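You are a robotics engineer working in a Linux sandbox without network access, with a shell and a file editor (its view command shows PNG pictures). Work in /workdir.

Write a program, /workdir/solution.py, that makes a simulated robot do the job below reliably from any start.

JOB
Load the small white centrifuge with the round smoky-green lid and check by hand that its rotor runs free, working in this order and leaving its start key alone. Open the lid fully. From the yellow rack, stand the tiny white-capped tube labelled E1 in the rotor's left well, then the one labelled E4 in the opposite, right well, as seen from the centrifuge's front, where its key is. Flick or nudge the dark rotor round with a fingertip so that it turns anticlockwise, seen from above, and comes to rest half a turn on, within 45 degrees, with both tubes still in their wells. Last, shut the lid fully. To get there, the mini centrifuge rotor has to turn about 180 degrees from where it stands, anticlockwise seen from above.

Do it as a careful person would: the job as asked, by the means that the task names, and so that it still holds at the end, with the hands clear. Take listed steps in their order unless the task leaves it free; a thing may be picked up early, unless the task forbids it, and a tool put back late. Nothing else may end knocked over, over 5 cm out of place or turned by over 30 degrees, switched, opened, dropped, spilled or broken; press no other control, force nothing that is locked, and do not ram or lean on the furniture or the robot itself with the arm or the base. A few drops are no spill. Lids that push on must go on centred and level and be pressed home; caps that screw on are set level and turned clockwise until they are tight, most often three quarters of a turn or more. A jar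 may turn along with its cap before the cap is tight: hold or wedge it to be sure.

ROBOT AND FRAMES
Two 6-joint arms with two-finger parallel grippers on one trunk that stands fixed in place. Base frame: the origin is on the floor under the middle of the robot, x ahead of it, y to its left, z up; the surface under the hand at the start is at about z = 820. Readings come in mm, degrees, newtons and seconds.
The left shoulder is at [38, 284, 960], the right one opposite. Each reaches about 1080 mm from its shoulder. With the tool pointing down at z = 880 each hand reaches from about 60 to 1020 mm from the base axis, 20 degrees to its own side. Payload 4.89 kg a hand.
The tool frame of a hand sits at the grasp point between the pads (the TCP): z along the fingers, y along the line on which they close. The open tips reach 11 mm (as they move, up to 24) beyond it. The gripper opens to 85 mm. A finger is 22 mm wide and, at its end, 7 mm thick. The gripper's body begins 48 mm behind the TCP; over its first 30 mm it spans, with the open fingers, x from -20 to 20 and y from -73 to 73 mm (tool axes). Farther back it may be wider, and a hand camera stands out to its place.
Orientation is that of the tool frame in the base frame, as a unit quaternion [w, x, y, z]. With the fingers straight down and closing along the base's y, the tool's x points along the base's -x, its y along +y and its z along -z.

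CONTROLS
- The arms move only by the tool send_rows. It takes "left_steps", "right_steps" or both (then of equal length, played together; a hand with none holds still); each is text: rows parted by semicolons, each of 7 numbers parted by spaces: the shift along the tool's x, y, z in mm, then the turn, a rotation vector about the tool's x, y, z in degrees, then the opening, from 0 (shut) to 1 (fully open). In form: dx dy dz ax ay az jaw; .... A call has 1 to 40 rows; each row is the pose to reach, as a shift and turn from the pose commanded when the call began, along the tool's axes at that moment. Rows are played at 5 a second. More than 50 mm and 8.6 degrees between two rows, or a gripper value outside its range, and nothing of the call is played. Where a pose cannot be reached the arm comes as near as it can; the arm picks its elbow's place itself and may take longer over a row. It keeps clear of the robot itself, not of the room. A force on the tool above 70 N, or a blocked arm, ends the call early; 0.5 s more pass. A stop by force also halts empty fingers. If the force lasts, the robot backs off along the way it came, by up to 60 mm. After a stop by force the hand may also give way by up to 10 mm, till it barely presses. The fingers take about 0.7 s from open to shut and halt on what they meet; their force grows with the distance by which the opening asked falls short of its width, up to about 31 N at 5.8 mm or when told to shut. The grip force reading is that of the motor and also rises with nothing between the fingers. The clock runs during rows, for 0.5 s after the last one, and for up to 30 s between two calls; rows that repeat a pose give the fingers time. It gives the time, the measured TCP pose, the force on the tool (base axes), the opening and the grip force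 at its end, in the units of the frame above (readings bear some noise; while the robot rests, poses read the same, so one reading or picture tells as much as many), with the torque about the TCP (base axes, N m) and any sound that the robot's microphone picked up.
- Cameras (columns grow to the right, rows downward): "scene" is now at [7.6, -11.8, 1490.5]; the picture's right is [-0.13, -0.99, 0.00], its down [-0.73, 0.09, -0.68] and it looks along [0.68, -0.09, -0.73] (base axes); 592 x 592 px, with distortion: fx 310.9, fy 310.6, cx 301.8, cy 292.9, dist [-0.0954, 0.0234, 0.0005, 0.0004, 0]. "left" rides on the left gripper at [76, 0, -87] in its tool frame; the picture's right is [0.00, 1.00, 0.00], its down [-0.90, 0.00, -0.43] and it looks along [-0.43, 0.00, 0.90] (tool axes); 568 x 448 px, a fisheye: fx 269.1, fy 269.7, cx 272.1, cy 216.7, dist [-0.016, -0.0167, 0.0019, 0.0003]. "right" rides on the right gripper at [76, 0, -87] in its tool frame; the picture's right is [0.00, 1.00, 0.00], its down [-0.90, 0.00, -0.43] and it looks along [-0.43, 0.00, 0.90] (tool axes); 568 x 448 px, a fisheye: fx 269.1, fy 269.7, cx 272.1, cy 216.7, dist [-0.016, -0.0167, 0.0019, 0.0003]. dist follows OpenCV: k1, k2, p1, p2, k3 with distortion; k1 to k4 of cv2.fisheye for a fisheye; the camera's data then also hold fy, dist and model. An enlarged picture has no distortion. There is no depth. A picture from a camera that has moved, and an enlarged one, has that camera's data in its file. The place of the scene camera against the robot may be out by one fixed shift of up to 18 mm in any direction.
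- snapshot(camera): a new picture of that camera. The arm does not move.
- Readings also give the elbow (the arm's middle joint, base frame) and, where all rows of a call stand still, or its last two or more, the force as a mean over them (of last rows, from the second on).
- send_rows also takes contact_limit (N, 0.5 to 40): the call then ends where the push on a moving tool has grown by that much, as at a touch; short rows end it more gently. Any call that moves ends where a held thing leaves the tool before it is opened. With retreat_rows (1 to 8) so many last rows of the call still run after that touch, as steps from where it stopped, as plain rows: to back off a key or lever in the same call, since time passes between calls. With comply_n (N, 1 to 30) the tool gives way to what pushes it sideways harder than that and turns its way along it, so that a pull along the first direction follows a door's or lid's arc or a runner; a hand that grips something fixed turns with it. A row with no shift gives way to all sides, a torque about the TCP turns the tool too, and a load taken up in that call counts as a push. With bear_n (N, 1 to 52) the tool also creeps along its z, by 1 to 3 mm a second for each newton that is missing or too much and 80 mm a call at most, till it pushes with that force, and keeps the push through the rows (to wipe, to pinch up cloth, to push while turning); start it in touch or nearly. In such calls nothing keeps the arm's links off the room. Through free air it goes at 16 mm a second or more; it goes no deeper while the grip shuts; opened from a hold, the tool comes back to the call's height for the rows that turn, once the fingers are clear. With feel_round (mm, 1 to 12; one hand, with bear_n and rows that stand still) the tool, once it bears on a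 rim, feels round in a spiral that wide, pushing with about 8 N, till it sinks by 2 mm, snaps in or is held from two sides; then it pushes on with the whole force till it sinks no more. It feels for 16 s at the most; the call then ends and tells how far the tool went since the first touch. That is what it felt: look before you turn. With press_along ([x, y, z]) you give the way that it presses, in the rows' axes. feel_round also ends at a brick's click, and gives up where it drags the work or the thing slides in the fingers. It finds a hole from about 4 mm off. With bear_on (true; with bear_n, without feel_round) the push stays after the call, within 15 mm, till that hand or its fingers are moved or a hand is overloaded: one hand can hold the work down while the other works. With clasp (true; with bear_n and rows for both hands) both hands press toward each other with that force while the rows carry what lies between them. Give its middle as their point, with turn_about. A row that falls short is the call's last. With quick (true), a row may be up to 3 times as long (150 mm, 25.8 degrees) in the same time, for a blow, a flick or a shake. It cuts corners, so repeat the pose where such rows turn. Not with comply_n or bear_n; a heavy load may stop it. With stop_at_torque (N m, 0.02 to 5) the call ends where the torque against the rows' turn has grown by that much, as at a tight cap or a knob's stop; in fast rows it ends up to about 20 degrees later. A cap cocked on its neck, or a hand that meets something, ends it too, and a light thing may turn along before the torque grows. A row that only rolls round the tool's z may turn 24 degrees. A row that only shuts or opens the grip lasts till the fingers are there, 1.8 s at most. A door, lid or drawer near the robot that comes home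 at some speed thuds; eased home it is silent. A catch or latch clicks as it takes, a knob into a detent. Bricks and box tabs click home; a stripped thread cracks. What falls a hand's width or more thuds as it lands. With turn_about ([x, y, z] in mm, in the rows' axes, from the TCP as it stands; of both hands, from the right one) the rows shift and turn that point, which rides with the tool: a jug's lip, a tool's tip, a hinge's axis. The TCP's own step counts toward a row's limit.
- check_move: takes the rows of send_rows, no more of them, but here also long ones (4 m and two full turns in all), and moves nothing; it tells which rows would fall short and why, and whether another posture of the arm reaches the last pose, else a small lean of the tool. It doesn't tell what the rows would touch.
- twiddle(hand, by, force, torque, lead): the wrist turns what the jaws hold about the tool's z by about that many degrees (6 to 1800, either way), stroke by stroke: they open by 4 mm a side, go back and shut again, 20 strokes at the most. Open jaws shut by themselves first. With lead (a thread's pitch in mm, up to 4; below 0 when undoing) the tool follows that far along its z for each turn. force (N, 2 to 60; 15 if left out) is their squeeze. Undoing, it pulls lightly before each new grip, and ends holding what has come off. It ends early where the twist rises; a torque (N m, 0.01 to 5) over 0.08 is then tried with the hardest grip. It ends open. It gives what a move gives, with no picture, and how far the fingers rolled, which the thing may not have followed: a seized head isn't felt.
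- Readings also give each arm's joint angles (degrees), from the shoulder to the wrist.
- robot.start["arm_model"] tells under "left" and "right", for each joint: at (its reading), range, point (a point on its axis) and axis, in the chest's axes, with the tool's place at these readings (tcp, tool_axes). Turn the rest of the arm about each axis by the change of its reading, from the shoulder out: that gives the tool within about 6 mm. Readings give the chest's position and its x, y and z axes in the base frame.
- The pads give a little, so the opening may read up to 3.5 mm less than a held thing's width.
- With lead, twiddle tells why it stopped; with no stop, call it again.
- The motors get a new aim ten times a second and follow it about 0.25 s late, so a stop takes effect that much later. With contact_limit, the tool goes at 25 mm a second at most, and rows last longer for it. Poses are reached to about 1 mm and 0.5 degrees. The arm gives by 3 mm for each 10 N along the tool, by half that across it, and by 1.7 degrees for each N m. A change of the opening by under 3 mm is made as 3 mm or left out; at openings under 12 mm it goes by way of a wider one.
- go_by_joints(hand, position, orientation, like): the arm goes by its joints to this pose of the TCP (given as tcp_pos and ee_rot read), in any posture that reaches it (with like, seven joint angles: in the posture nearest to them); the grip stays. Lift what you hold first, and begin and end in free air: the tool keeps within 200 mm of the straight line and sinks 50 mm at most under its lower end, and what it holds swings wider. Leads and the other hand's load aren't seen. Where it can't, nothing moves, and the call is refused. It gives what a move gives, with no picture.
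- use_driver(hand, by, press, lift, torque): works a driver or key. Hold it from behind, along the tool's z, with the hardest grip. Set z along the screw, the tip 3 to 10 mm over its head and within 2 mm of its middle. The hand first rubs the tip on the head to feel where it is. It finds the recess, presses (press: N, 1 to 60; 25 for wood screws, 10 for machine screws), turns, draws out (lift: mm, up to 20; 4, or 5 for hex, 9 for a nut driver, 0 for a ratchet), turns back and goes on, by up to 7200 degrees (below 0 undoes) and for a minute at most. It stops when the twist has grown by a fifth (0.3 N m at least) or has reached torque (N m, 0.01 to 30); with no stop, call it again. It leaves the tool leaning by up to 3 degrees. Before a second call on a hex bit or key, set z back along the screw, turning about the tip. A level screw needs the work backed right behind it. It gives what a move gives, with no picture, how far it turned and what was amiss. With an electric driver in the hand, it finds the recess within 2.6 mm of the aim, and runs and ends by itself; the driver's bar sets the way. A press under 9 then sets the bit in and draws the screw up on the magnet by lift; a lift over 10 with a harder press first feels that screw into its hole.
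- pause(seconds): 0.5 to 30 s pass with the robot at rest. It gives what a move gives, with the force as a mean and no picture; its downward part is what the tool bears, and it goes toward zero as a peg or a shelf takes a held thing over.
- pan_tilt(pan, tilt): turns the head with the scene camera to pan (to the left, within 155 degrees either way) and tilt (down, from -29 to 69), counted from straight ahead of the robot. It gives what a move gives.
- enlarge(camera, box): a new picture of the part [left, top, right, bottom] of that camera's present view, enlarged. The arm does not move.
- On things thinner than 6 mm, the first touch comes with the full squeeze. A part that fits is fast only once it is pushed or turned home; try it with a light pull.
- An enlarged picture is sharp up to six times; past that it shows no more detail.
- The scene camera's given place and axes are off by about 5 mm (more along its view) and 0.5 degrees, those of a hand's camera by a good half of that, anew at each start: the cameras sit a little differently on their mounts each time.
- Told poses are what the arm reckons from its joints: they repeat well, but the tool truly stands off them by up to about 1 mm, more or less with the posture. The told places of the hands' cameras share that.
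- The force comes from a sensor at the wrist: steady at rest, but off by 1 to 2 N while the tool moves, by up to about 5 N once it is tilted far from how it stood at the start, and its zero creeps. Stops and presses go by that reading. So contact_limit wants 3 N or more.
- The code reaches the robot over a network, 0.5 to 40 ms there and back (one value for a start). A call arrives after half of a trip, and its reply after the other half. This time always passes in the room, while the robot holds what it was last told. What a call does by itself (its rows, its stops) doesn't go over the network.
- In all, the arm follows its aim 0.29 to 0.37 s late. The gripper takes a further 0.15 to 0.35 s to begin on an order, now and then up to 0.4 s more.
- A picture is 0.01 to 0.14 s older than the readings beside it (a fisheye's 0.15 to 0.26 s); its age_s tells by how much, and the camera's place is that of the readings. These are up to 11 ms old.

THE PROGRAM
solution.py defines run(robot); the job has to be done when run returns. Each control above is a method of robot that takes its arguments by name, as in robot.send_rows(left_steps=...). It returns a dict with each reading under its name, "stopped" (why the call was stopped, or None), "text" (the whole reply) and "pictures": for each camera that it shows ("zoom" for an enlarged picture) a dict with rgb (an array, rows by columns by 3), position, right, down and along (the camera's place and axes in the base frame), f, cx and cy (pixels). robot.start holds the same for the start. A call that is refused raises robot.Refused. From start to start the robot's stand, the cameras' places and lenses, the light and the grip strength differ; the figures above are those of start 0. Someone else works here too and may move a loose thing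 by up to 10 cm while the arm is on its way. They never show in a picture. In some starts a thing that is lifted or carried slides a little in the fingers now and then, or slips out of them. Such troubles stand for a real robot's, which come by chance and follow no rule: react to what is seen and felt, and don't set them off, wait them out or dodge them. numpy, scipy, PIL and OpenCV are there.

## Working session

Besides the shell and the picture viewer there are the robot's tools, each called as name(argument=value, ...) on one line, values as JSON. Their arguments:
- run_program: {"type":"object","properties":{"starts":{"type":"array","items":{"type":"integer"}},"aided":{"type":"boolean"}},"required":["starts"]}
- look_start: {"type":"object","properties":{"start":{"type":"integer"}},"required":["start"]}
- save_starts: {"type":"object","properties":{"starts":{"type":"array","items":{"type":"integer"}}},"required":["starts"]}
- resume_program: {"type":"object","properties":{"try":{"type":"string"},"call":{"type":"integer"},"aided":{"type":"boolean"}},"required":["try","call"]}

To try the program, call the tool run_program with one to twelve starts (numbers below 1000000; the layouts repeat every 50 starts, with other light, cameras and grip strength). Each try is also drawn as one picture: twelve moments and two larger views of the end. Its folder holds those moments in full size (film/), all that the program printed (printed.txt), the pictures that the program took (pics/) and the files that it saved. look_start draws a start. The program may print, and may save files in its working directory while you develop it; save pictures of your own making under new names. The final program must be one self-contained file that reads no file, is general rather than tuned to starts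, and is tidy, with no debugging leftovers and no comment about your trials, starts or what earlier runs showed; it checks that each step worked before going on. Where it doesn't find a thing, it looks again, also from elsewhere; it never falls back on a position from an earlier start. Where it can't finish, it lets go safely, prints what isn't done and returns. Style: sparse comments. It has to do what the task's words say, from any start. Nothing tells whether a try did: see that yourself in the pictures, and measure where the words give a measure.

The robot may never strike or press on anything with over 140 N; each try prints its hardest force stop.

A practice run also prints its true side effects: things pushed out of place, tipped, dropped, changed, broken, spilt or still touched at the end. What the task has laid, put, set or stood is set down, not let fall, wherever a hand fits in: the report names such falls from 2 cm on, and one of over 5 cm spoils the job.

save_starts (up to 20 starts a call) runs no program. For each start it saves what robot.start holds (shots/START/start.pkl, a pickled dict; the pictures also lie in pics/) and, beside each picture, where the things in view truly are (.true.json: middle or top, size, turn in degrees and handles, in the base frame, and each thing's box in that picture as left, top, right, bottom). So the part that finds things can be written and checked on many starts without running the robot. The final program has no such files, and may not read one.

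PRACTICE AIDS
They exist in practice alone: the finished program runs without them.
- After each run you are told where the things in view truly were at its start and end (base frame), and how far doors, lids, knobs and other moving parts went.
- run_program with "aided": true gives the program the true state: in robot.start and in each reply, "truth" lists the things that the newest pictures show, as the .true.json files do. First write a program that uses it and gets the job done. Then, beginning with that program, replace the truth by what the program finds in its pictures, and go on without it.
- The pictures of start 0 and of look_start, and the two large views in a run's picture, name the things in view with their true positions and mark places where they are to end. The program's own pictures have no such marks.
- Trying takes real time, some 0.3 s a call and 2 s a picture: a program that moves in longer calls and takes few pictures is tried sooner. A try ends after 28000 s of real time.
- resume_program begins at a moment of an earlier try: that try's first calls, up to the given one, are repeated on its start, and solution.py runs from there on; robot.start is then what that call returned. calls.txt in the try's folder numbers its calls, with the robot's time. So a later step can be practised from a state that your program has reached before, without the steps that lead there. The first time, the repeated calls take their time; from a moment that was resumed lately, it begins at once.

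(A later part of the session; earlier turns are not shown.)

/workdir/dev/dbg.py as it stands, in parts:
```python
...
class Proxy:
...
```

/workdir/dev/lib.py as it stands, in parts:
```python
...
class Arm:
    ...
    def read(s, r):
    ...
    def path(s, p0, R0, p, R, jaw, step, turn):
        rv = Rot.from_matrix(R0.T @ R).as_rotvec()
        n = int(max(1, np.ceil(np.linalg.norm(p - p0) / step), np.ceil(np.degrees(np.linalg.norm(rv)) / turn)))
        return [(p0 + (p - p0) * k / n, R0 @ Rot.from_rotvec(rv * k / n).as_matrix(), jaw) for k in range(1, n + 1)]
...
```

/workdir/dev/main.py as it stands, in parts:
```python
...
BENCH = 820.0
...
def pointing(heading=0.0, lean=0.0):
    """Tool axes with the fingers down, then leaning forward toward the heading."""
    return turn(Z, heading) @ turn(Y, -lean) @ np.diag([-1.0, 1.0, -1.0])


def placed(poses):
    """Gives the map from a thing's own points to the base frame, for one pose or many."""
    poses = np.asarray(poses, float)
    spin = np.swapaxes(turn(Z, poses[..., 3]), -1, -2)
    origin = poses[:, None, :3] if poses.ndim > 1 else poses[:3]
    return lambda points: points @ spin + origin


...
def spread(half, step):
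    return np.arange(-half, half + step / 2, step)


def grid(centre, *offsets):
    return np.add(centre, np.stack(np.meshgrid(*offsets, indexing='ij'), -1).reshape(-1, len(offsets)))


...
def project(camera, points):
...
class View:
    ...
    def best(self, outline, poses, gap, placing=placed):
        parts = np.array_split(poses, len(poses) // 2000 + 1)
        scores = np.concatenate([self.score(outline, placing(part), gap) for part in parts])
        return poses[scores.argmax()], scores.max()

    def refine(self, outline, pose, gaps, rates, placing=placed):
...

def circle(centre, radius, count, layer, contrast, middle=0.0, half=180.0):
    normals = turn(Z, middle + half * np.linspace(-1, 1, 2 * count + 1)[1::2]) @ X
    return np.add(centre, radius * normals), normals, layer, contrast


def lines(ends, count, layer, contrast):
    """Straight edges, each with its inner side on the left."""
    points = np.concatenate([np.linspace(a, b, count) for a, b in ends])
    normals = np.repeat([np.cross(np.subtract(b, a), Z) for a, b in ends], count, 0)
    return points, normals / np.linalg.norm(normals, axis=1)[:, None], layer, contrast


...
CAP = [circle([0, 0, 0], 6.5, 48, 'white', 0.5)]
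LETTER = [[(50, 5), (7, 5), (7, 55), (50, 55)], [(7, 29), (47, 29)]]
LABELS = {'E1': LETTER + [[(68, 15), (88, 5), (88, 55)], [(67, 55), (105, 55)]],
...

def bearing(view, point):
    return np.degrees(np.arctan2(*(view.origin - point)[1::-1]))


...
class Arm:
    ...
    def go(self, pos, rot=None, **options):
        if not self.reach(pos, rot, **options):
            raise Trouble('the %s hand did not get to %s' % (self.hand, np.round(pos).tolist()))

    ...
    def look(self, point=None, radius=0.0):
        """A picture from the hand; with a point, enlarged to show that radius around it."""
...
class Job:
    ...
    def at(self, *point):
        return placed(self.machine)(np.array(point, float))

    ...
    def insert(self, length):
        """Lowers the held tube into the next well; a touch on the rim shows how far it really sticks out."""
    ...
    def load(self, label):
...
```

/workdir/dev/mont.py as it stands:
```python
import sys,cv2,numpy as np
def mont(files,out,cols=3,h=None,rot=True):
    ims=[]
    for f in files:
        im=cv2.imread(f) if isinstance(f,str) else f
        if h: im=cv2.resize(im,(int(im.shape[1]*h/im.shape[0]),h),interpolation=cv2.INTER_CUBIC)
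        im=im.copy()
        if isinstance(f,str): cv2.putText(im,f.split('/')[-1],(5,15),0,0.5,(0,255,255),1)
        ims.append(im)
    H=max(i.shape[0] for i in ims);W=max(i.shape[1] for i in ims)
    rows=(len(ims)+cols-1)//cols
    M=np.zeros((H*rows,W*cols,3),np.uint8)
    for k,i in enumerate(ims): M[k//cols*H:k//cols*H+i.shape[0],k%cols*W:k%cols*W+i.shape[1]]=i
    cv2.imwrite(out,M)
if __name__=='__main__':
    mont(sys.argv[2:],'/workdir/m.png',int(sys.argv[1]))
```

```bash
cd /workdir; python dev/summ.py runs/019_start* | cut -c1-220
```

```text
019_start28 Done {'machine': 0.75, 'lid': 0.32, 'rotor': 0.75, 'rack': 0.75, 'foot': 0.94} cap 0.32/0.69 lid ['37.17', '101.3', '44.45', '-1.17'] ins ['2.9', '2.9'] shut (6.3, 0.0) labels ['E4', 'E1', 'E4']
019_start29 Done {'machine': 0.78, 'lid': 0.37, 'rotor': 0.75, 'rack': 0.76, 'foot': 0.94} cap 0.29/0.70 lid ['38.9', '99.77', '44.22', '-0.87'] ins ['2.8', '3.1'] shut (7.6, -1.1) labels ['E4', 'E1', 'E4']
019_start30 Done {'machine': 0.73, 'lid': 0.38, 'rotor': 0.75, 'rack': 0.72, 'foot': 0.92} cap 0.36/0.63 lid ['38.94', '100.9', '44.15', '-0.72'] ins ['3.3', '3.'] shut (8.6, -1.2) labels ['E4', 'E1', 'E4']
019_start31 Done {'machine': 0.79, 'lid': 0.37, 'rotor': 0.76, 'rack': 0.72, 'foot': 0.96} cap 0.32/0.69 lid ['39.57', '100.3', '44.45', '-0.72'] ins ['2.8', '26.1', '3.1'] shut (10.9, -3.2) labels ['E4', 'E1', 'E4']
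    moves [] ['([708.0, -50.0], -90.0)', '([707.0, -50.0], -90.0)']
     #19 unlatch [-4.1 -3.1 -2.6]
     #28 open_lid [-4.  -4.8 -1.7]
     #30 open_lid [-3.8 -4.3 -1.6]
     #31 open_lid [-4.2 -4.1 -1.6]
     #32 open_lid [-4.1 -4.8 -1.9]
     #33 open_lid [-3.8 -4.6 -2.1]
019_start32 Done {'machine': 0.75, 'lid': 0.38, 'rotor': 0.74, 'rack': 0.75, 'foot': 0.95} cap 0.37/0.66 lid ['38.35', '100.1', '44.67', '-1.02'] ins ['2.8', '3.8'] shut (5.8, -0.4) labels ['E4', 'E1', 'E4']
019_start33 Done {'machine': 0.78, 'lid': 0.37, 'rotor': 0.78, 'rack': 0.77, 'foot': 0.95} cap 0.30/0.70 lid ['38.3', '100.6', '44.6', '-1.02'] ins ['3.', '3.2'] shut (8.5, -2.2) labels ['E4', 'E1', 'E4']
019_start34 Done {'machine': 0.75, 'lid': 0.38, 'rotor': 0.76, 'rack': 0.74, 'foot': 0.96} cap 0.38/0.64 lid ['40.55', '100.2', '44.3', '-0.8'] ins ['2.8', '3.1'] shut (4.3, -2.6) labels ['E4', 'E1', 'E4']
019_start35 Stopped because tube E4 is not to be found in the yellow rack. Not don {'machine': 0.8, 'lid': 0.44, 'rotor': 0.72, 'rack': 0.76, 'foot': 0.96} cap 0.48/0.71 lid ['38.17', '100.4'] ins ['3.1', '0.2'] shut  la
     #80 l insert 9 to [ 715.6  -84.2 1012. ] err [-73.2   5.5   0.2] f [-0.1 -0.8  0.6] o 0.0 t 149.1 SHORT stopped in row 5 (left hand): the held thing left the tool; the co
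     #99 l find_tube 17 to [ 618.1 -509.2 1012. ] err [-22.2 239.9   0.6] f [0.5 0.8 1.1] o 85.1 t 174.6 SHORT 
     #107 l find_tube 17 to [ 618.5 -508.5 1012. ] err [-20.9 237.9  -1.1] f [-0.3 -0.1  0.6] o 85.1 t 190.3 SHORT 
     #115 l find_tube 17 to [ 615.6 -509.8 1012. ] err [-22.1 238.2  -0.8] f [-0.1 -0.4  0.5] o 85.1 t 206.1 SHORT 
     #123 l find_tube 17 to [ 620.3 -509.  1012. ] err [-22.8 240.6  -0.6] f [-0.3  0.3  0.3] o 85.1 t 221.6 SHORT 
019_start36 Done {'machine': 0.77, 'lid': 0.41, 'rotor': 0.77, 'rack': 0.75, 'foot': 0.95} cap 0.31/0.70 lid ['38.30', '99.82', '44.9', '-0.87'] ins ['3.', '2.7'] shut (13.8, -0.3) labels ['E4', 'E1', 'E4']
019_start37 Done {'machine': 0.77, 'lid': 0.39, 'rotor': 0.76, 'rack': 0.74, 'foot': 0.94} cap 0.38/0.66 lid ['38.30', '100.7', '44.0', '-0.72'] ins ['3.1', '2.8'] shut (15.4, -0.3) labels ['E4', 'E1', 'E4']
019_start38 Done {'machine': 0.77, 'lid': 0.33, 'rotor': 0.73, 'rack': 0.75, 'foot': 0.94} cap 0.36/0.66 lid ['38.4', '100.4', '44.6', '-0.87'] ins ['2.9', '3.'] shut (12.8, 0.2) labels ['E4', 'E1', 'E4']
    moves [] ['([708.0, 50.0], -90.0)', '([709.0, 50.0], -90.0)']
019_start39 Done {'machine': 0.75, 'lid': 0.33, 'rotor': 0.76, 'rack': 0.74, 'foot': 0.94} cap 0.32/0.69 lid ['36.75', '101.4', '44.15', '-1.47'] ins ['2.6', '2.5'] shut (9.5, -2.6) labels ['E4', 'E1', 'E4']
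     #31 open_lid [-3.2  4.7 -0.5]
     #32 open_lid [-3.2  5.4 -1.3]
```

```bash
cd /workdir; for s in 28 31 32; do echo start $s; grep -E "PIC load>(pick |insert|tubes)|fit_foot|l insert" runs/019_start$s/log.txt | head -16 | sed "s/{'lid.*}//" | cut -c1-125; done; sed -n '/#79 /,/#97 /p' runs/019_start35/log.txt | grep -v fit_cap | sed "s/{'lid.*}//" | cut -c1-190; ls runs/019_start35/pics/*.png | tail -14
```

```text
start 28
#53 PIC load>pick  [([560.0, 41.0, 849.0], 0), ([560.0, -21.0, 849.0], 0)]
#59 l insert 9 to [ 714.9   34.  1012. ] err [-0.3 -0.2 -0.3] f [-0.5 -0.4 -0.2] o 12.7 t 119.1  
#60 l insert 9 to [714.9  34.  975.9] err [-0.3 -0.   0.5] f [ 0.6 -0.4  0.8] o 12.7 t 121.6  
#61 PIC load>insert>see_rotor  [([714.0, 34.0, 947.0], 0), ([560.0, -21.0, 849.0], 0)]
    fit_foot [714.21  33.69 921.5 ] 0.9427123
#62 l insert 7 to [715.2  33.9 952.9] err [ 0.2 -0.2 -0.4] f [ 0.7 -0.6  0.4] o 12.7 t 123.9  
#63 l insert 21 to [715.2  33.9 923.9] err [ 0.7 -0.1  2.9] f [-0.2 -1.1  1. ] o 12.7 t 128.7 SHORT stopped in row 21 (left h
#64 l insert 5 to [715.9  33.8 926.8] err [0.  0.  0.1] f [ 0.  -0.9  0. ] o 23.2 t 130.8  
#65 l insert 4 to [715.9  33.8 970. ] err [-0.3  0.1  0.2] f [ 0.3 -0.7 -0.7] o 23.2 t 132.3  
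#67 PIC load>tubes_stand>see_rotor  [([715.0, 34.0, 897.0], 0), ([560.0, -21.0, 849.0], 0)]
#74 PIC load>pick  [([715.0, 34.0, 897.0], 0), ([560.0, -21.0, 849.0], 0)]
#80 l insert 9 to [ 715.3  -34.  1012. ] err [-0.5 -0.6 -0.1] f [-0.2 -0.4  0.4] o 12.7 t 153.3  
#81 l insert 9 to [715.3 -34.  976.1] err [-0.1 -0.3  0. ] f [ 0.2 -0.4  0.7] o 12.7 t 155.8  
#82 PIC load>insert>see_rotor  [([715.0, 34.0, 897.0], 0), ([715.0, -35.0, 947.0], 1)]
    fit_foot [714.77 -35.09 921.  ] 0.96187705
#83 l insert 7 to [715.1 -33.2 953.1] err [ 0.2 -0.2 -0.3] f [ 0.7 -0.5  0.4] o 12.7 t 158.1  
start 31
#53 PIC load>pick  [([560.0, -9.0, 849.0], 0), ([560.0, -71.0, 849.0], 0)]
#59 l insert 9 to [ 715.7  -15.7 1012. ] err [ 0.  -0.1 -0.2] f [ 0.  -0.5  0.6] o 12.8 t 114.7  
#60 l insert 9 to [715.7 -15.7 975.2] err [-0.1 -0.2  0.6] f [-0.1  0.7  0.2] o 12.8 t 117.1  
#61 PIC load>insert>see_rotor  [([715.0, -16.0, 947.0], 1), ([560.0, -71.0, 849.0], 0)]
    fit_foot [715.59 -15.5  921.6 ] 0.9611327
#62 l insert 7 to [715.4 -16.3 952.2] err [-0.1 -0.4  0.1] f [-0.3 -0.2  0.5] o 12.8 t 119.3  
#63 l insert 21 to [715.4 -16.3 923.2] err [-0.2 -0.2  2.8] f [-0.1  0.3  0.4] o 12.8 t 124.0 SHORT stopped in row 21 (left h
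#64 l insert 5 to [715.2 -16.5 926. ] err [0. 0. 0.] f [-0.3 -0.2  0.2] o 23.2 t 126.0  
#65 l insert 4 to [715.2 -16.5 970. ] err [ 0.3 -0.2  0.2] f [ 0.4  0.1 -0.7] o 23.2 t 127.5  
#67 PIC load>tubes_stand>see_rotor  [([715.0, -17.0, 897.0], 0), ([560.0, -71.0, 849.0], 0)]
#74 PIC load>pick  [([715.0, -17.0, 897.0], 0), ([560.0, -71.0, 849.0], 0)]
#80 l insert 9 to [ 715.7  -83.8 1012. ] err [-0.2  0.5 -0.2] f [-0.1 -0.2  0.2] o 12.4 t 147.6  
#81 l insert 9 to [715.7 -83.8 975.1] err [ 0.3 -0.7  0.4] f [0.  0.  0.5] o 12.4 t 150.0  
#82 PIC load>insert>see_rotor  [([715.0, -17.0, 897.0], 0), ([715.0, -85.0, 946.0], 0)]
    fit_foot [714.77 -84.7  921.4 ] 0.96056783
#83 l insert 7 to [716.8 -83.4 952.1] err [ 0.8 -0.1  0.5] f [-0.2 -0.3  0.7] o 12.4 t 152.2  
start 32
#53 PIC load>pick  [([560.0, 41.0, 849.0], 0), ([560.0, -21.0, 849.0], 0)]
#59 l insert 9 to [ 715.3   33.8 1012. ] err [-0.5  0.1 -0.5] f [-0.4 -0.1  0.1] o 12.4 t 118.0  
#60 l insert 9 to [715.3  33.8 975.6] err [-0.3  0.   0.4] f [-0.2 -0.2  0.4] o 12.4 t 120.5  
#61 PIC load>insert>see_rotor  [([715.0, 34.0, 947.0], 0), ([560.0, -21.0, 849.0], 0)]
    fit_foot [714.68  34.   921.4 ] 0.9517431
#62 l insert 7 to [715.4  33.5 952.6] err [-0.1  0.4  0.4] f [-0.4  0.   0. ] o 12.4 t 122.7  
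#63 l insert 21 to [715.4  33.5 923.6] err [ 0.6 -0.8  2.8] f [ 0.  -0.3  1.5] o 12.4 t 127.4 SHORT stopped in row 21 (left h
#64 l insert 5 to [716.   32.7 926.4] err [ 0.  -0.1  0. ] f [ 0.3 -0.3  0.8] o 23.5 t 129.5  
#65 l insert 4 to [716.   32.7 970. ] err [-0.4  0.   0.1] f [-0.1 -0.2  0. ] o 23.5 t 131.0  
#67 PIC load>tubes_stand>see_rotor  [([715.0, 33.0, 897.0], 0), ([560.0, -21.0, 849.0], 0)]
#74 PIC load>pick  [([715.0, 33.0, 897.0], 0), ([560.0, -21.0, 849.0], 0)]
#80 l insert 9 to [ 715.2  -34.4 1012. ] err [-0.3  0.4 -0.3] f [0.  0.3 0. ] o 12.4 t 152.0  
#81 l insert 9 to [715.2 -34.4 975.3] err [-0.3  0.3  0.2] f [0.  0.  0.7] o 12.4 t 154.5  
#82 PIC load>insert>see_rotor  [([715.0, 33.0, 897.0], 0), ([715.0, -34.0, 945.0], 1)]
    fit_foot [714.81 -34.5  921.2 ] 0.9699397
#83 l insert 7 to [715.4 -33.6 952.3] err [ 0.5 -0.7  0.3] f [-0.2 -0.1  0.5] o 12.4 t 156.7  
#79 l pick 7 to [ 560.6  -71.2 1012. ] err [-0.8 -0.9 -0.1] f [ 0.8 -0.4 -0.3] o 12.8 t 147.7  
#80 l insert 9 to [ 715.6  -84.2 1012. ] err [-73.2   5.5   0.2] f [-0.1 -0.8  0.6] o 0.0 t 149.1 SHORT stopped in row 5 (left hand): the held thing left the tool; the commanded pose is now 
#81 l insert 5 to [ 642.4  -78.7 1012.2] err [ 0.4  0.2 -0.5] f [-0.6 -0.5  1. ] o 22.9 t 151.4  
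#82 l insert 2 to [ 642.4  -78.7 1012.2] err [ 0.4  0.2 -0.5] f [-0.5 -0.7  1.2] o 22.9 t 152.4  
#83 l tubes_stand 4 to [715.7 -50.2 990. ] err [ 0.1 -0.3 -0.5] f [0.5 0.  0.7] o 85.1 t 153.9  
#84 PIC load>tubes_stand>see_rotor  [([715.0, -16.0, 897.0], 0), ([600.0, -44.0, 826.0], 88)]
    fit_rotor [715.53 -50.14 820.     0.03] 0.7837102
#85 l tubes_stand 2 to [695.5 -50.1 990. ] err [-0.6 -0.1  0.2] f [0.8 0.1 0.7] o 85.1 t 155.1  
#86 PIC load>tubes_stand>see_rotor  [([715.0, -16.0, 897.0], 0), ([600.0, -44.0, 826.0], 88)]
    fit_rotor [715.49 -50.2  820.     0.  ] 0.72423106
#87 l find_tube 6 to [ 569.8  -40.1 1012. ] err [0.2 0.7 0.3] f [ 1.3 -0.8  0.3] o 85.1 t 157.1  
#88 l find_tube 3 to [569.8 -40.1 970. ] err [-0.1 -0.2  0.9] f [-0.3  0.2  1.1] o 85.1 t 158.3  
#89 PIC load>pick>find_tube  [([715.0, -16.0, 897.0], 0), ([600.0, -44.0, 826.0], 88)]
    fit_rack [569.53 -40.14 820.     0.  ] 0.9157076
#90 l find_tube 3 to [ 569.8  -40.1 1012. ] err [ 0.3 -0.3 -0.3] f [ 0.6 -0.6  0.6] o 85.1 t 159.8  
#91 l rack_places 2 to [ 570.   -40.3 1012. ] err [ 0.  -0.1 -0.3] f [ 0.4 -0.4  0.4] o 85.1 t 160.8  
#92 l rack_places 16 to [ 430.  330. 1200.] err [-0.3  0.7 -1.2] f [ 0.8 -0.9  0.8] o 85.1 t 164.7  
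#94 PIC load>pick>find_tube>rack_places>scene_views  [([715.0, -16.0, 897.0], 0), ([600.0, -44.0, 826.0], 88)]
    yellow_spots [array([577.15, -39.16, 835.  ]), array([ 618.07, -509.24,  835.  ])]
#95 l find_tube 16 to [ 577.2  -39.2 1012. ] err [ 0.4  0.5 -0.9] f [-0.4  0.1  0.3] o 85.1 t 169.6  
#96 l find_tube 3 to [577.2 -39.2 970. ] err [-0.6  0.4 -0.4] f [ 0.1 -0.8  0.4] o 85.1 t 170.8  
#97 PIC load>pick>find_tube  [([715.0, -16.0, 897.0], 0), ([600.0, -44.0, 826.0], 88)]
runs/019_start35/pics/088_zoom.png
runs/019_start35/pics/091_zoom.png
runs/019_start35/pics/093_zoom.png
runs/019_start35/pics/105_zoom.png
runs/019_start35/pics/107_zoom.png
runs/019_start35/pics/110_zoom.png
runs/019_start35/pics/116_scene.png
runs/019_start35/pics/119_zoom.png
runs/019_start35/pics/125_scene.png
runs/019_start35/pics/128_zoom.png
runs/019_start35/pics/134_scene.png
runs/019_start35/pics/137_zoom.png
runs/019_start35/pics/143_scene.png
runs/019_start35/pics/146_zoom.png
```

```bash
cd /workdir; python dev/mont.py 3 runs/019_start35/pics/10[57]_zoom.png runs/019_start35/pics/110_zoom.png; grep -E "insert" runs/019_start31/log.txt | tail -12 | cut -c1-110; python - <<'EOF'
import pickle,glob,numpy as np
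for f in sorted(glob.glob('runs/01[4-9]_start*/p*.pkl')):
    d=pickle.load(open(f,'rb'))
    if d['where'].endswith('insert>see_rotor'):
        t=max((t for t in d['truth'] if t['name']=='micro tube'),key=lambda t:t['centre'][2])
        off=d['p'][2]-t['centre'][2]
        if abs(off-29.1)>1.1 or t['tilt']>1: print(f,round(off,1),t['tilt'])
EOF
```

```text
#80 l insert 9 to [ 715.7  -83.8 1012. ] err [-0.2  0.5 -0.2] f [-0.1 -0.2  0.2] o 12.4 t 147.6  
#81 l insert 9 to [715.7 -83.8 975.1] err [ 0.3 -0.7  0.4] f [0.  0.  0.5] o 12.4 t 150.0  
#82 PIC load>insert>see_rotor {'lid': ([810.0, -50.0], 100.0), 'mini centrifuge': ([707.0, -50.0], -90.0), 'ro
#83 l insert 7 to [716.8 -83.4 952.1] err [ 0.8 -0.1  0.5] f [-0.2 -0.3  0.7] o 12.4 t 152.2  
#84 l insert 21 to [716.8 -83.4 923.1] err [ 0.9 -0.  26.1] f [0.1 0.1 1.1] o 12.4 t 153.6 SHORT stopped in ro
#85 l insert 2 to [717.7 -83.4 957.2] err [-0.6 -0.1 -0.2] f [-0.2 -0.3 -0.5] o 12.4 t 154.6  
#86 l insert 5 to [715.7 -83.6 976.2] err [-0.3  0.4 -0.2] f [ 0.3  0.2 -0.1] o 12.4 t 156.2  
#87 PIC load>insert>see_rotor {'lid': ([810.0, -50.0], 100.0), 'mini centrifuge': ([707.0, -50.0], -90.0), 'ro
#88 l insert 7 to [716.7 -83.1 953.2] err [-0.3 -0.1  0. ] f [-0.1 -0.4  0.5] o 12.4 t 158.3  
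#89 l insert 21 to [716.7 -83.1 924.2] err [ 0.  -0.3  3.1] f [-0.3  0.1  1.4] o 12.4 t 163.1 SHORT stopped in
#90 l insert 5 to [716.7 -83.4 927.3] err [0. 0. 0.] f [-0.2  0.6  0.9] o 23.2 t 165.1  
#91 l insert 4 to [716.7 -83.4 970. ] err [-0.1  0.1 -0.3] f [-0.2 -0.1 -0.1] o 23.2 t 166.5  
runs/018_start25/p082.pkl 30.7 0
runs/019_start32/p082.pkl 30.5 1
```

View /workdir/m.png

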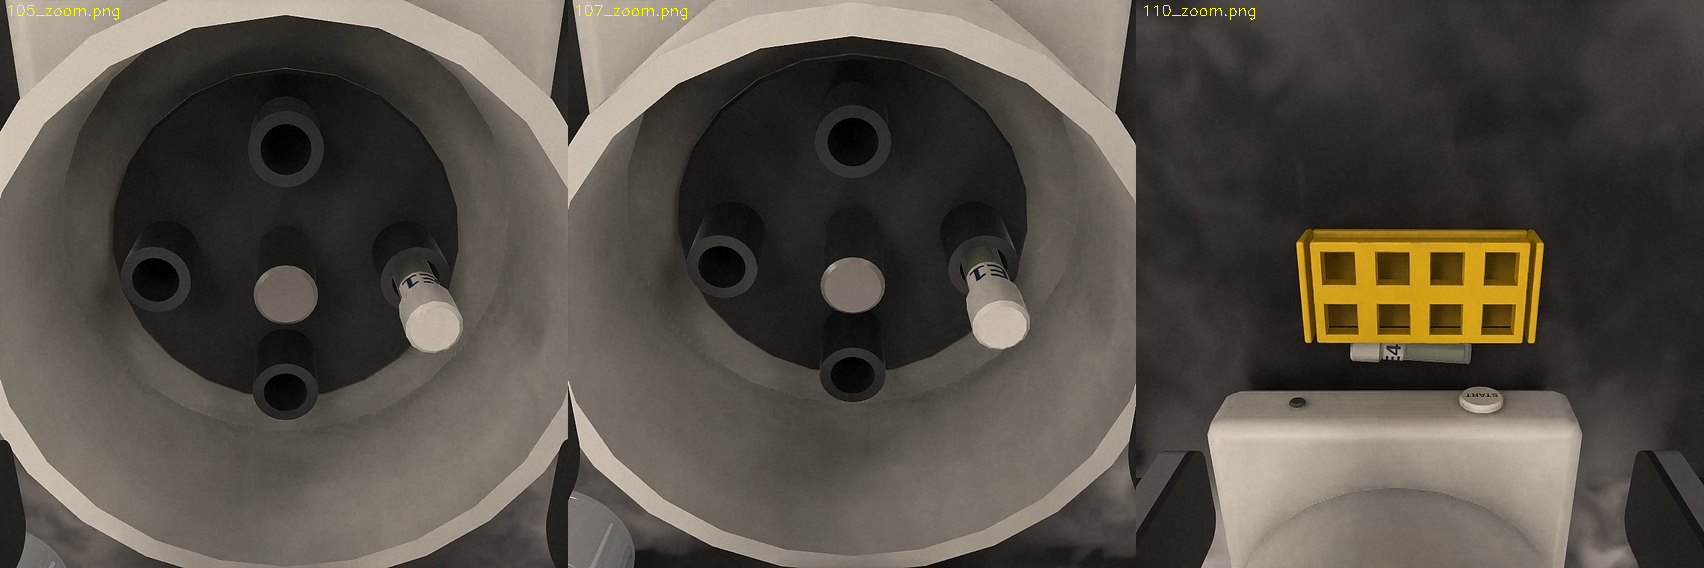

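```bash
cd /workdir; cp dev/main.py dev/main_v2.py; grep -E "SURVEY" runs/019_start35/log.txt; cat > dev/x35.py <<'EOF'

def resumed(robot):
    pics = {h: robot.snapshot(camera=h)['pictures'][h] for h in ('left', 'right')}
    robot.start['pictures'] = pics
    job = Job(Proxy(robot))
    job.rotor = np.array([715.53, -50.14, 820, 0.03]); job.machine = job.rotor.copy(); job.start_yaw = 0.0
    job.rack = np.array([569.53, -40.14, 820, 0]); job.filled = 1
    job.hand.eye_error = EYE
    return job
EOF
python - <<'EOF'
import pickle
d=pickle.load(open('/workdir/runs/019_start35/p089.pkl','rb'))
print(d['off'],d['machine']); print([t for t in d['truth'] if t['name'] in('micro tube','micro tube rack','mini centrifuge','mini centrifuge start key')])
open('/workdir/dev/x35.py','a').write('EYE = np.array(%s)\n'%d['off'].tolist())
EOF
cat > dev/x2.py <<'EOF'
def run(robot):
    job = resumed(robot); h = job.hand
    for stand, r in (((-36, 45, 215), 170), ((-36, -45, 215), 170), ((-30, 0, 150), 45), ((-110, 0, 215), 220)):
        h.go(job.at(*stand), pointing(), jaw=1); h.look(job.at(-115 if r < 200 else -260, 0, 6), r)
EOF
cat dev/main.py dev/dbg.py dev/x35.py dev/x2.py > solution.py
```

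```text
    SURVEY [715.36 -50.16 820.    -0.17] [-1.9   0.13  2.22]
    SURVEY [715.59 -50.11 820.     0.15] [-2.11  0.05  1.89]
[-2.11276896  0.04608438  1.895     ] [ 7.15489644e+02 -5.01962160e+01  8.20000000e+02 -1.70000000e-01]
[{'name': 'micro tube', 'centre': [715.0, -16.0, 897.0], 'size': [13.0, 13.0, 51.0], 'yaw': -84.0, 'tilt': 0, 'foot_top_z': [872.0, 923.0]}, {'name': 'micro tube', 'centre': [600.0, -44.0, 826.0], 'size': [13.0, 13.0, 51.0], 'yaw': 175.0, 'tilt': 88, 'foot_top_z': [817.0, 835.0]}, {'name': 'mini centrifuge start key', 'centre': [613.0, -15.0, 847.0], 'handles': [[611.0, -15.0, 847.0]], 'moves': 'slides', 'axis': [1.0, 0.0, 0.0], 'now': -0.0, 'shut_open': [0.0, 2.0]}, {'name': 'micro tube rack', 'centre': [570.0, -40.0, 831.0], 'size': [92.0, 41.0, 22.0], 'yaw': -90.0, 'tilt': 0, 'foot_top_z': [820.0, 842.0]}, {'name': 'mini centrifuge', 'centre': [708.0, -50.0, 874.0], 'size': [150.0, 185.0, 108.0], 'yaw': -90.0, 'tilt': 0, 'foot_top_z': [820.0, 928.0]}]
```

resume_program(try="019_start35", call=82, aided=true)

```text
start 35: the program ran to its end; ended at 159 s after 10 calls; force stops 0; side effects: none; picture: runs/020_start35/film.png
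truly, at the start (base frame, mm): mini centrifuge lid middle [711.0, -50.0, 935.0], turned to -0.0 degrees (shut 0.0, open 100.0); micro tube middle [560.0, -9.0, 849.0], turned -84.0 degrees; micro tube middle [560.0, -71.0, 849.0], turned -104.0 degrees; reagent bottle middle [887.0, -276.0, 1190.0], turned -95.0 degrees; reagent bottle middle [892.0, -194.0, 1190.0], turned -78.0 degrees; reagent bottle middle [890.0, -112.0, 1190.0], turned -71.0 degrees; test weight middle [680.0, -200.0, 843.0], turned 180.0 degrees; sample tube middle [566.0, 142.0, 879.0], turned -100.0 degrees; sample tube middle [566.0, 171.0, 879.0], turned -92.0 degrees; reagent bottle middle [887.0, -431.0, 1190.0], turned -73.0 degrees; beaker middle [650.0, -400.0, 857.0], turned -90.0 degrees; reagent bottle middle [887.0, -31.0, 1190.0], turned -82.0 degrees; sample tube middle [566.0, 200.0, 879.0], turned -75.0 degrees; lab spoon middle [545.0, -382.0, 822.0], turned -90.0 degrees; sample tube middle [566.0, 229.0, 879.0], turned -74.0 degrees; micro tube rack middle [570.0, -40.0, 831.0], turned -90.0 degrees
truly, at the end (base frame, mm): mini centrifuge lid middle [810.0, -50.0, 1012.0], turned to 100.0 degrees (shut 0.0, open 100.0); micro tube middle [715.0, -16.0, 897.0], turned -84.0 degrees; mini centrifuge left well top [715.0, -16.0, 872.0], turned -90.0 degrees; micro tube middle [600.0, -44.0, 826.0], turned 175.0 degrees; mini centrifuge right well top [715.0, -84.0, 872.0], turned -90.0 degrees; mini centrifuge rotor middle [715.0, -50.0, 876.0], turned to -0.2 degrees (shut 0.0, open 360.0); mini centrifuge start key middle [613.0, -15.0, 847.0], slid to -0.0 (shut 0.0, open 2.0); micro tube rack middle [570.0, -40.0, 831.0], turned -90.0 degrees; mini centrifuge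 middle [708.0, -50.0, 874.0], turned -90.0 degrees; sample tube middle [566.0, 142.0, 879.0], turned -100.0 degrees; block heater power switch middle [644.0, 136.0, 866.0], turned to -7.0 degrees (shut -7.0, open 7.0); test weight middle [680.0, -200.0, 843.0], turned 180.0 degrees; sample tube middle [566.0, 171.0, 879.0], turned -92.0 degrees; sample tube middle [566.0, 200.0, 879.0], turned -75.0 degrees; block heater setpoint dial middle [641.0, 192.0, 862.0], turned to 0.0 degrees (shut 0.0, open 270.0); wash bottle cap middle [870.0, -180.0, 998.0], turned -90.0 degrees
truly, parts that move: mini centrifuge lid turns from 0 (shut) to 100 (open) degrees: -0 at the start, -0 to 100 on the way, 100 at the end; block heater setpoint dial turns from 0 (shut) to 270 (open) degrees: 0 at the start, 0 to 0 on the way, 0 at the end; lab timer add key slides from 0 (shut) to 2 (open) mm: -0 at the start, -0 to -0 on the way, -0 at the end; block heater power switch turns from -7 (shut) to 7 (open) degrees: -7 at the start, -7 to -7 on the way, -7 at the end; middle island cupboard left drawer slides from 0 (shut) to 390 (open) mm: 0 at the start, 0 to 0 on the way, 0 at the end; mini centrifuge rotor turns from 0 (shut) to 360 (open) degrees: -0.2 at the start, -0.2 to -0.2 on the way, -0.2 at the end; mini centrifuge start key slides from 0 (shut) to 2 (open) mm: -0 at the start, -0 to -0 on the way, -0 at the end
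```

```bash
cd /workdir; python dev/mont.py 2 runs/020_start35/pics/*_zoom.png
```

```text
(no output)
```

View /workdir/m.png

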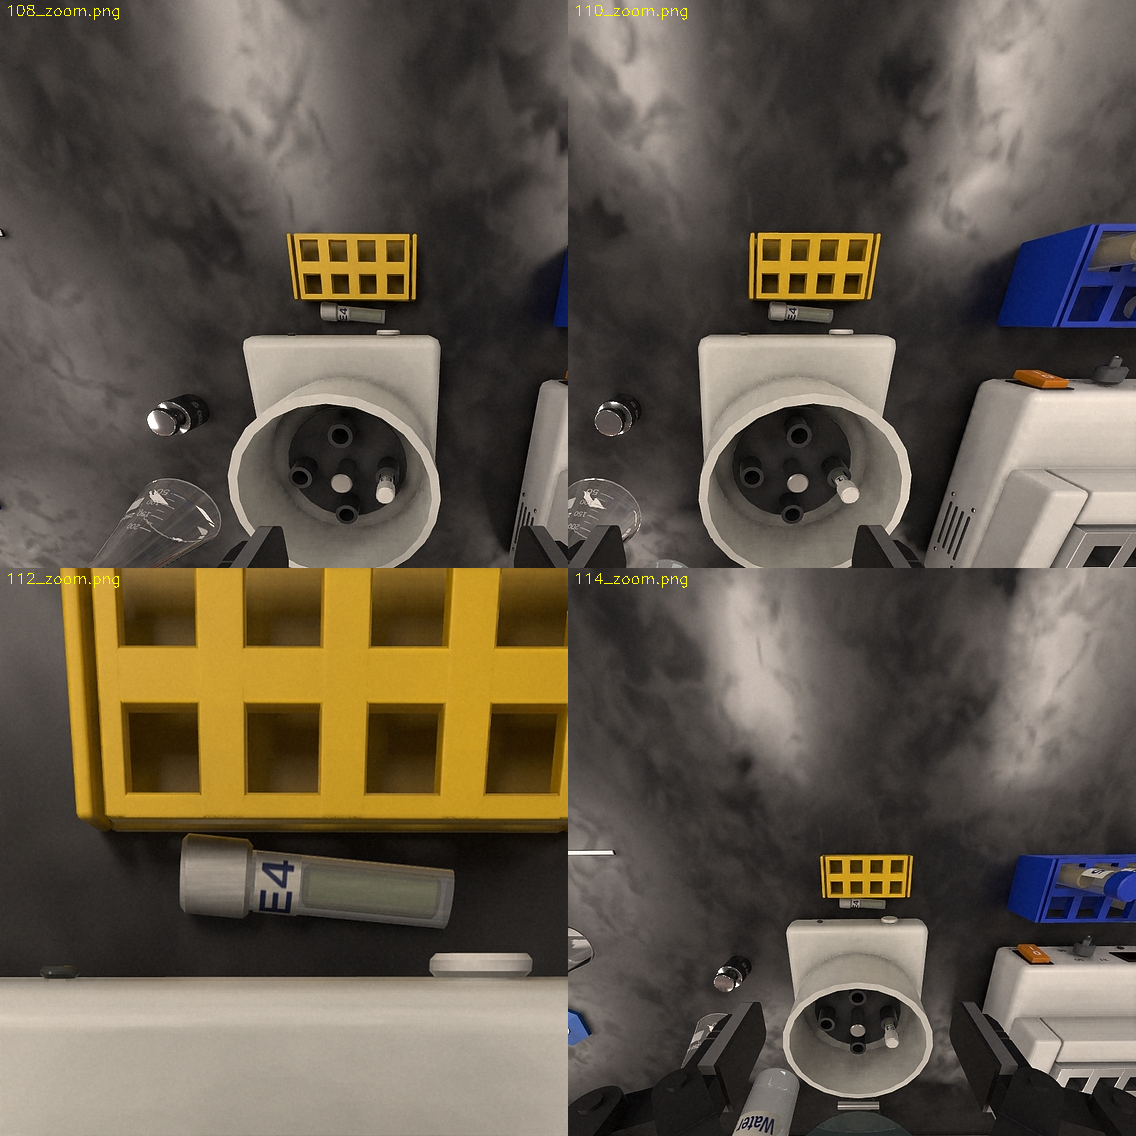

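```bash
cd /workdir; python - <<'EOF'
s=open('dev/main.py').read()
def rep(a,b):
    global s
    assert s.count(a)==1,(s.count(a),a)
    s=s.replace(a,b)
def between(a,b,new):
    global s
    i=s.index(a); j=s.index(b,i)
    s=s[:i]+new+s[j:]
rep('''def circle(centre''','''class Stereo(View):
    def __init__(self, views):
        self.views = views

    def score(self, *args):
        return np.mean([view.score(*args) for view in self.views], 0)


def circle(centre''')
rep('''LETTER = ''','''LYING = [lines([([-5, -6.5, 0], [6, -6.5, 0]), ([6, 6.5, 0], [-5, 6.5, 0]), ([-6.6, 5, 0], [-6.6, -5, 0]),
                ([16.5, -4, 0], [16.5, 4, 0]), ([43.8, -4, 0], [43.8, 4, 0])], 6, 'white', 0.5),
         lines([([8, -5.3, 0], [42, -5.3, 0]), ([42, 5.3, 0], [8, 5.3, 0])], 12, 'white', 0.4)]
LETTER = ''')
rep('''def bearing(''','''def fit_lying(view, near, radius):
    """Finds a tube lying on the bench, the rack or the ledge: the middle of its cap, and the way to its foot."""
    spots = grid([*near[:2], BENCH + 6.3, 0], spread(radius, 2.5), spread(radius, 2.5), [0, 22, 45], [0])
    spots = spots[view.score(CAP, placed(spots), 3).argsort()[-600:]]
    pose, _ = view.best(LYING, np.concatenate([spots + [0, 0, 0, yaw] for yaw in range(0, 360, 6)]), 2.2)
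    return view.refine(LYING, pose, (2, 1.2, 0.7), (1, 1, 2, 2))


def bearing(''')
open('dev/main.py','w').write(s)
EOF
cat > dev/tly.py <<'EOF'
import sys,glob,pickle,numpy as np,time,cv2
sys.path.insert(0,'dev')
from main import *
np.set_printoptions(precision=1,suppress=True)
V=[]
for f in sorted(glob.glob('runs/020_start35/p*.pkl')):
    d=pickle.load(open(f,'rb')); V.append(View(d['pic'],d['R']@d['off']))
t=time.time(); print(fit_lying(Stereo(V[:2]),[600,-50],170),time.time()-t)
print(fit_lying(Stereo([V[0],V[3]]),[600,-50],170))
p,s=fit_lying(Stereo(V[1:3]),[600,-60],10);print(p,s)
print('neg',fit_lying(Stereo(V[:2]),[600,100],100),fit_lying(Stereo(V[:2]),[600,-200],100),fit_lying(Stereo(V[:2]),[700,-50],70))
d=pickle.load(open(sorted(glob.glob('runs/020_start35/p*.pkl'))[2],'rb'));im=d['pic']['rgb'][:,:,::-1].copy()
for o in LYING:
    for u,v in zip(*project(V[2].camera,placed(p)(o[0]))): cv2.circle(im,(int(u),int(v)),2,(0,0,255),-1)
cv2.imwrite('m.png',im[200:450,100:500])
EOF
python dev/tly.py
```

```text
(array([597.7, -63.1, 831.2,  85.6]), np.float32(0.82549196)) 1.1725730895996094
(array([597.4, -62.9, 830.4,  85.7]), np.float32(0.74044055))
[598.5 -63.1 831.7  85.9] 0.82896143
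neg (array([621.8,  18.5, 856.9, 259.6]), np.float32(0.35833815)) (array([ 621.2, -118. ,  858.8,   94.2]), np.float32(0.34717798)) (array([ 726.1, -122.4,  826.5,  346.6]), np.float32(0.2920533))
```

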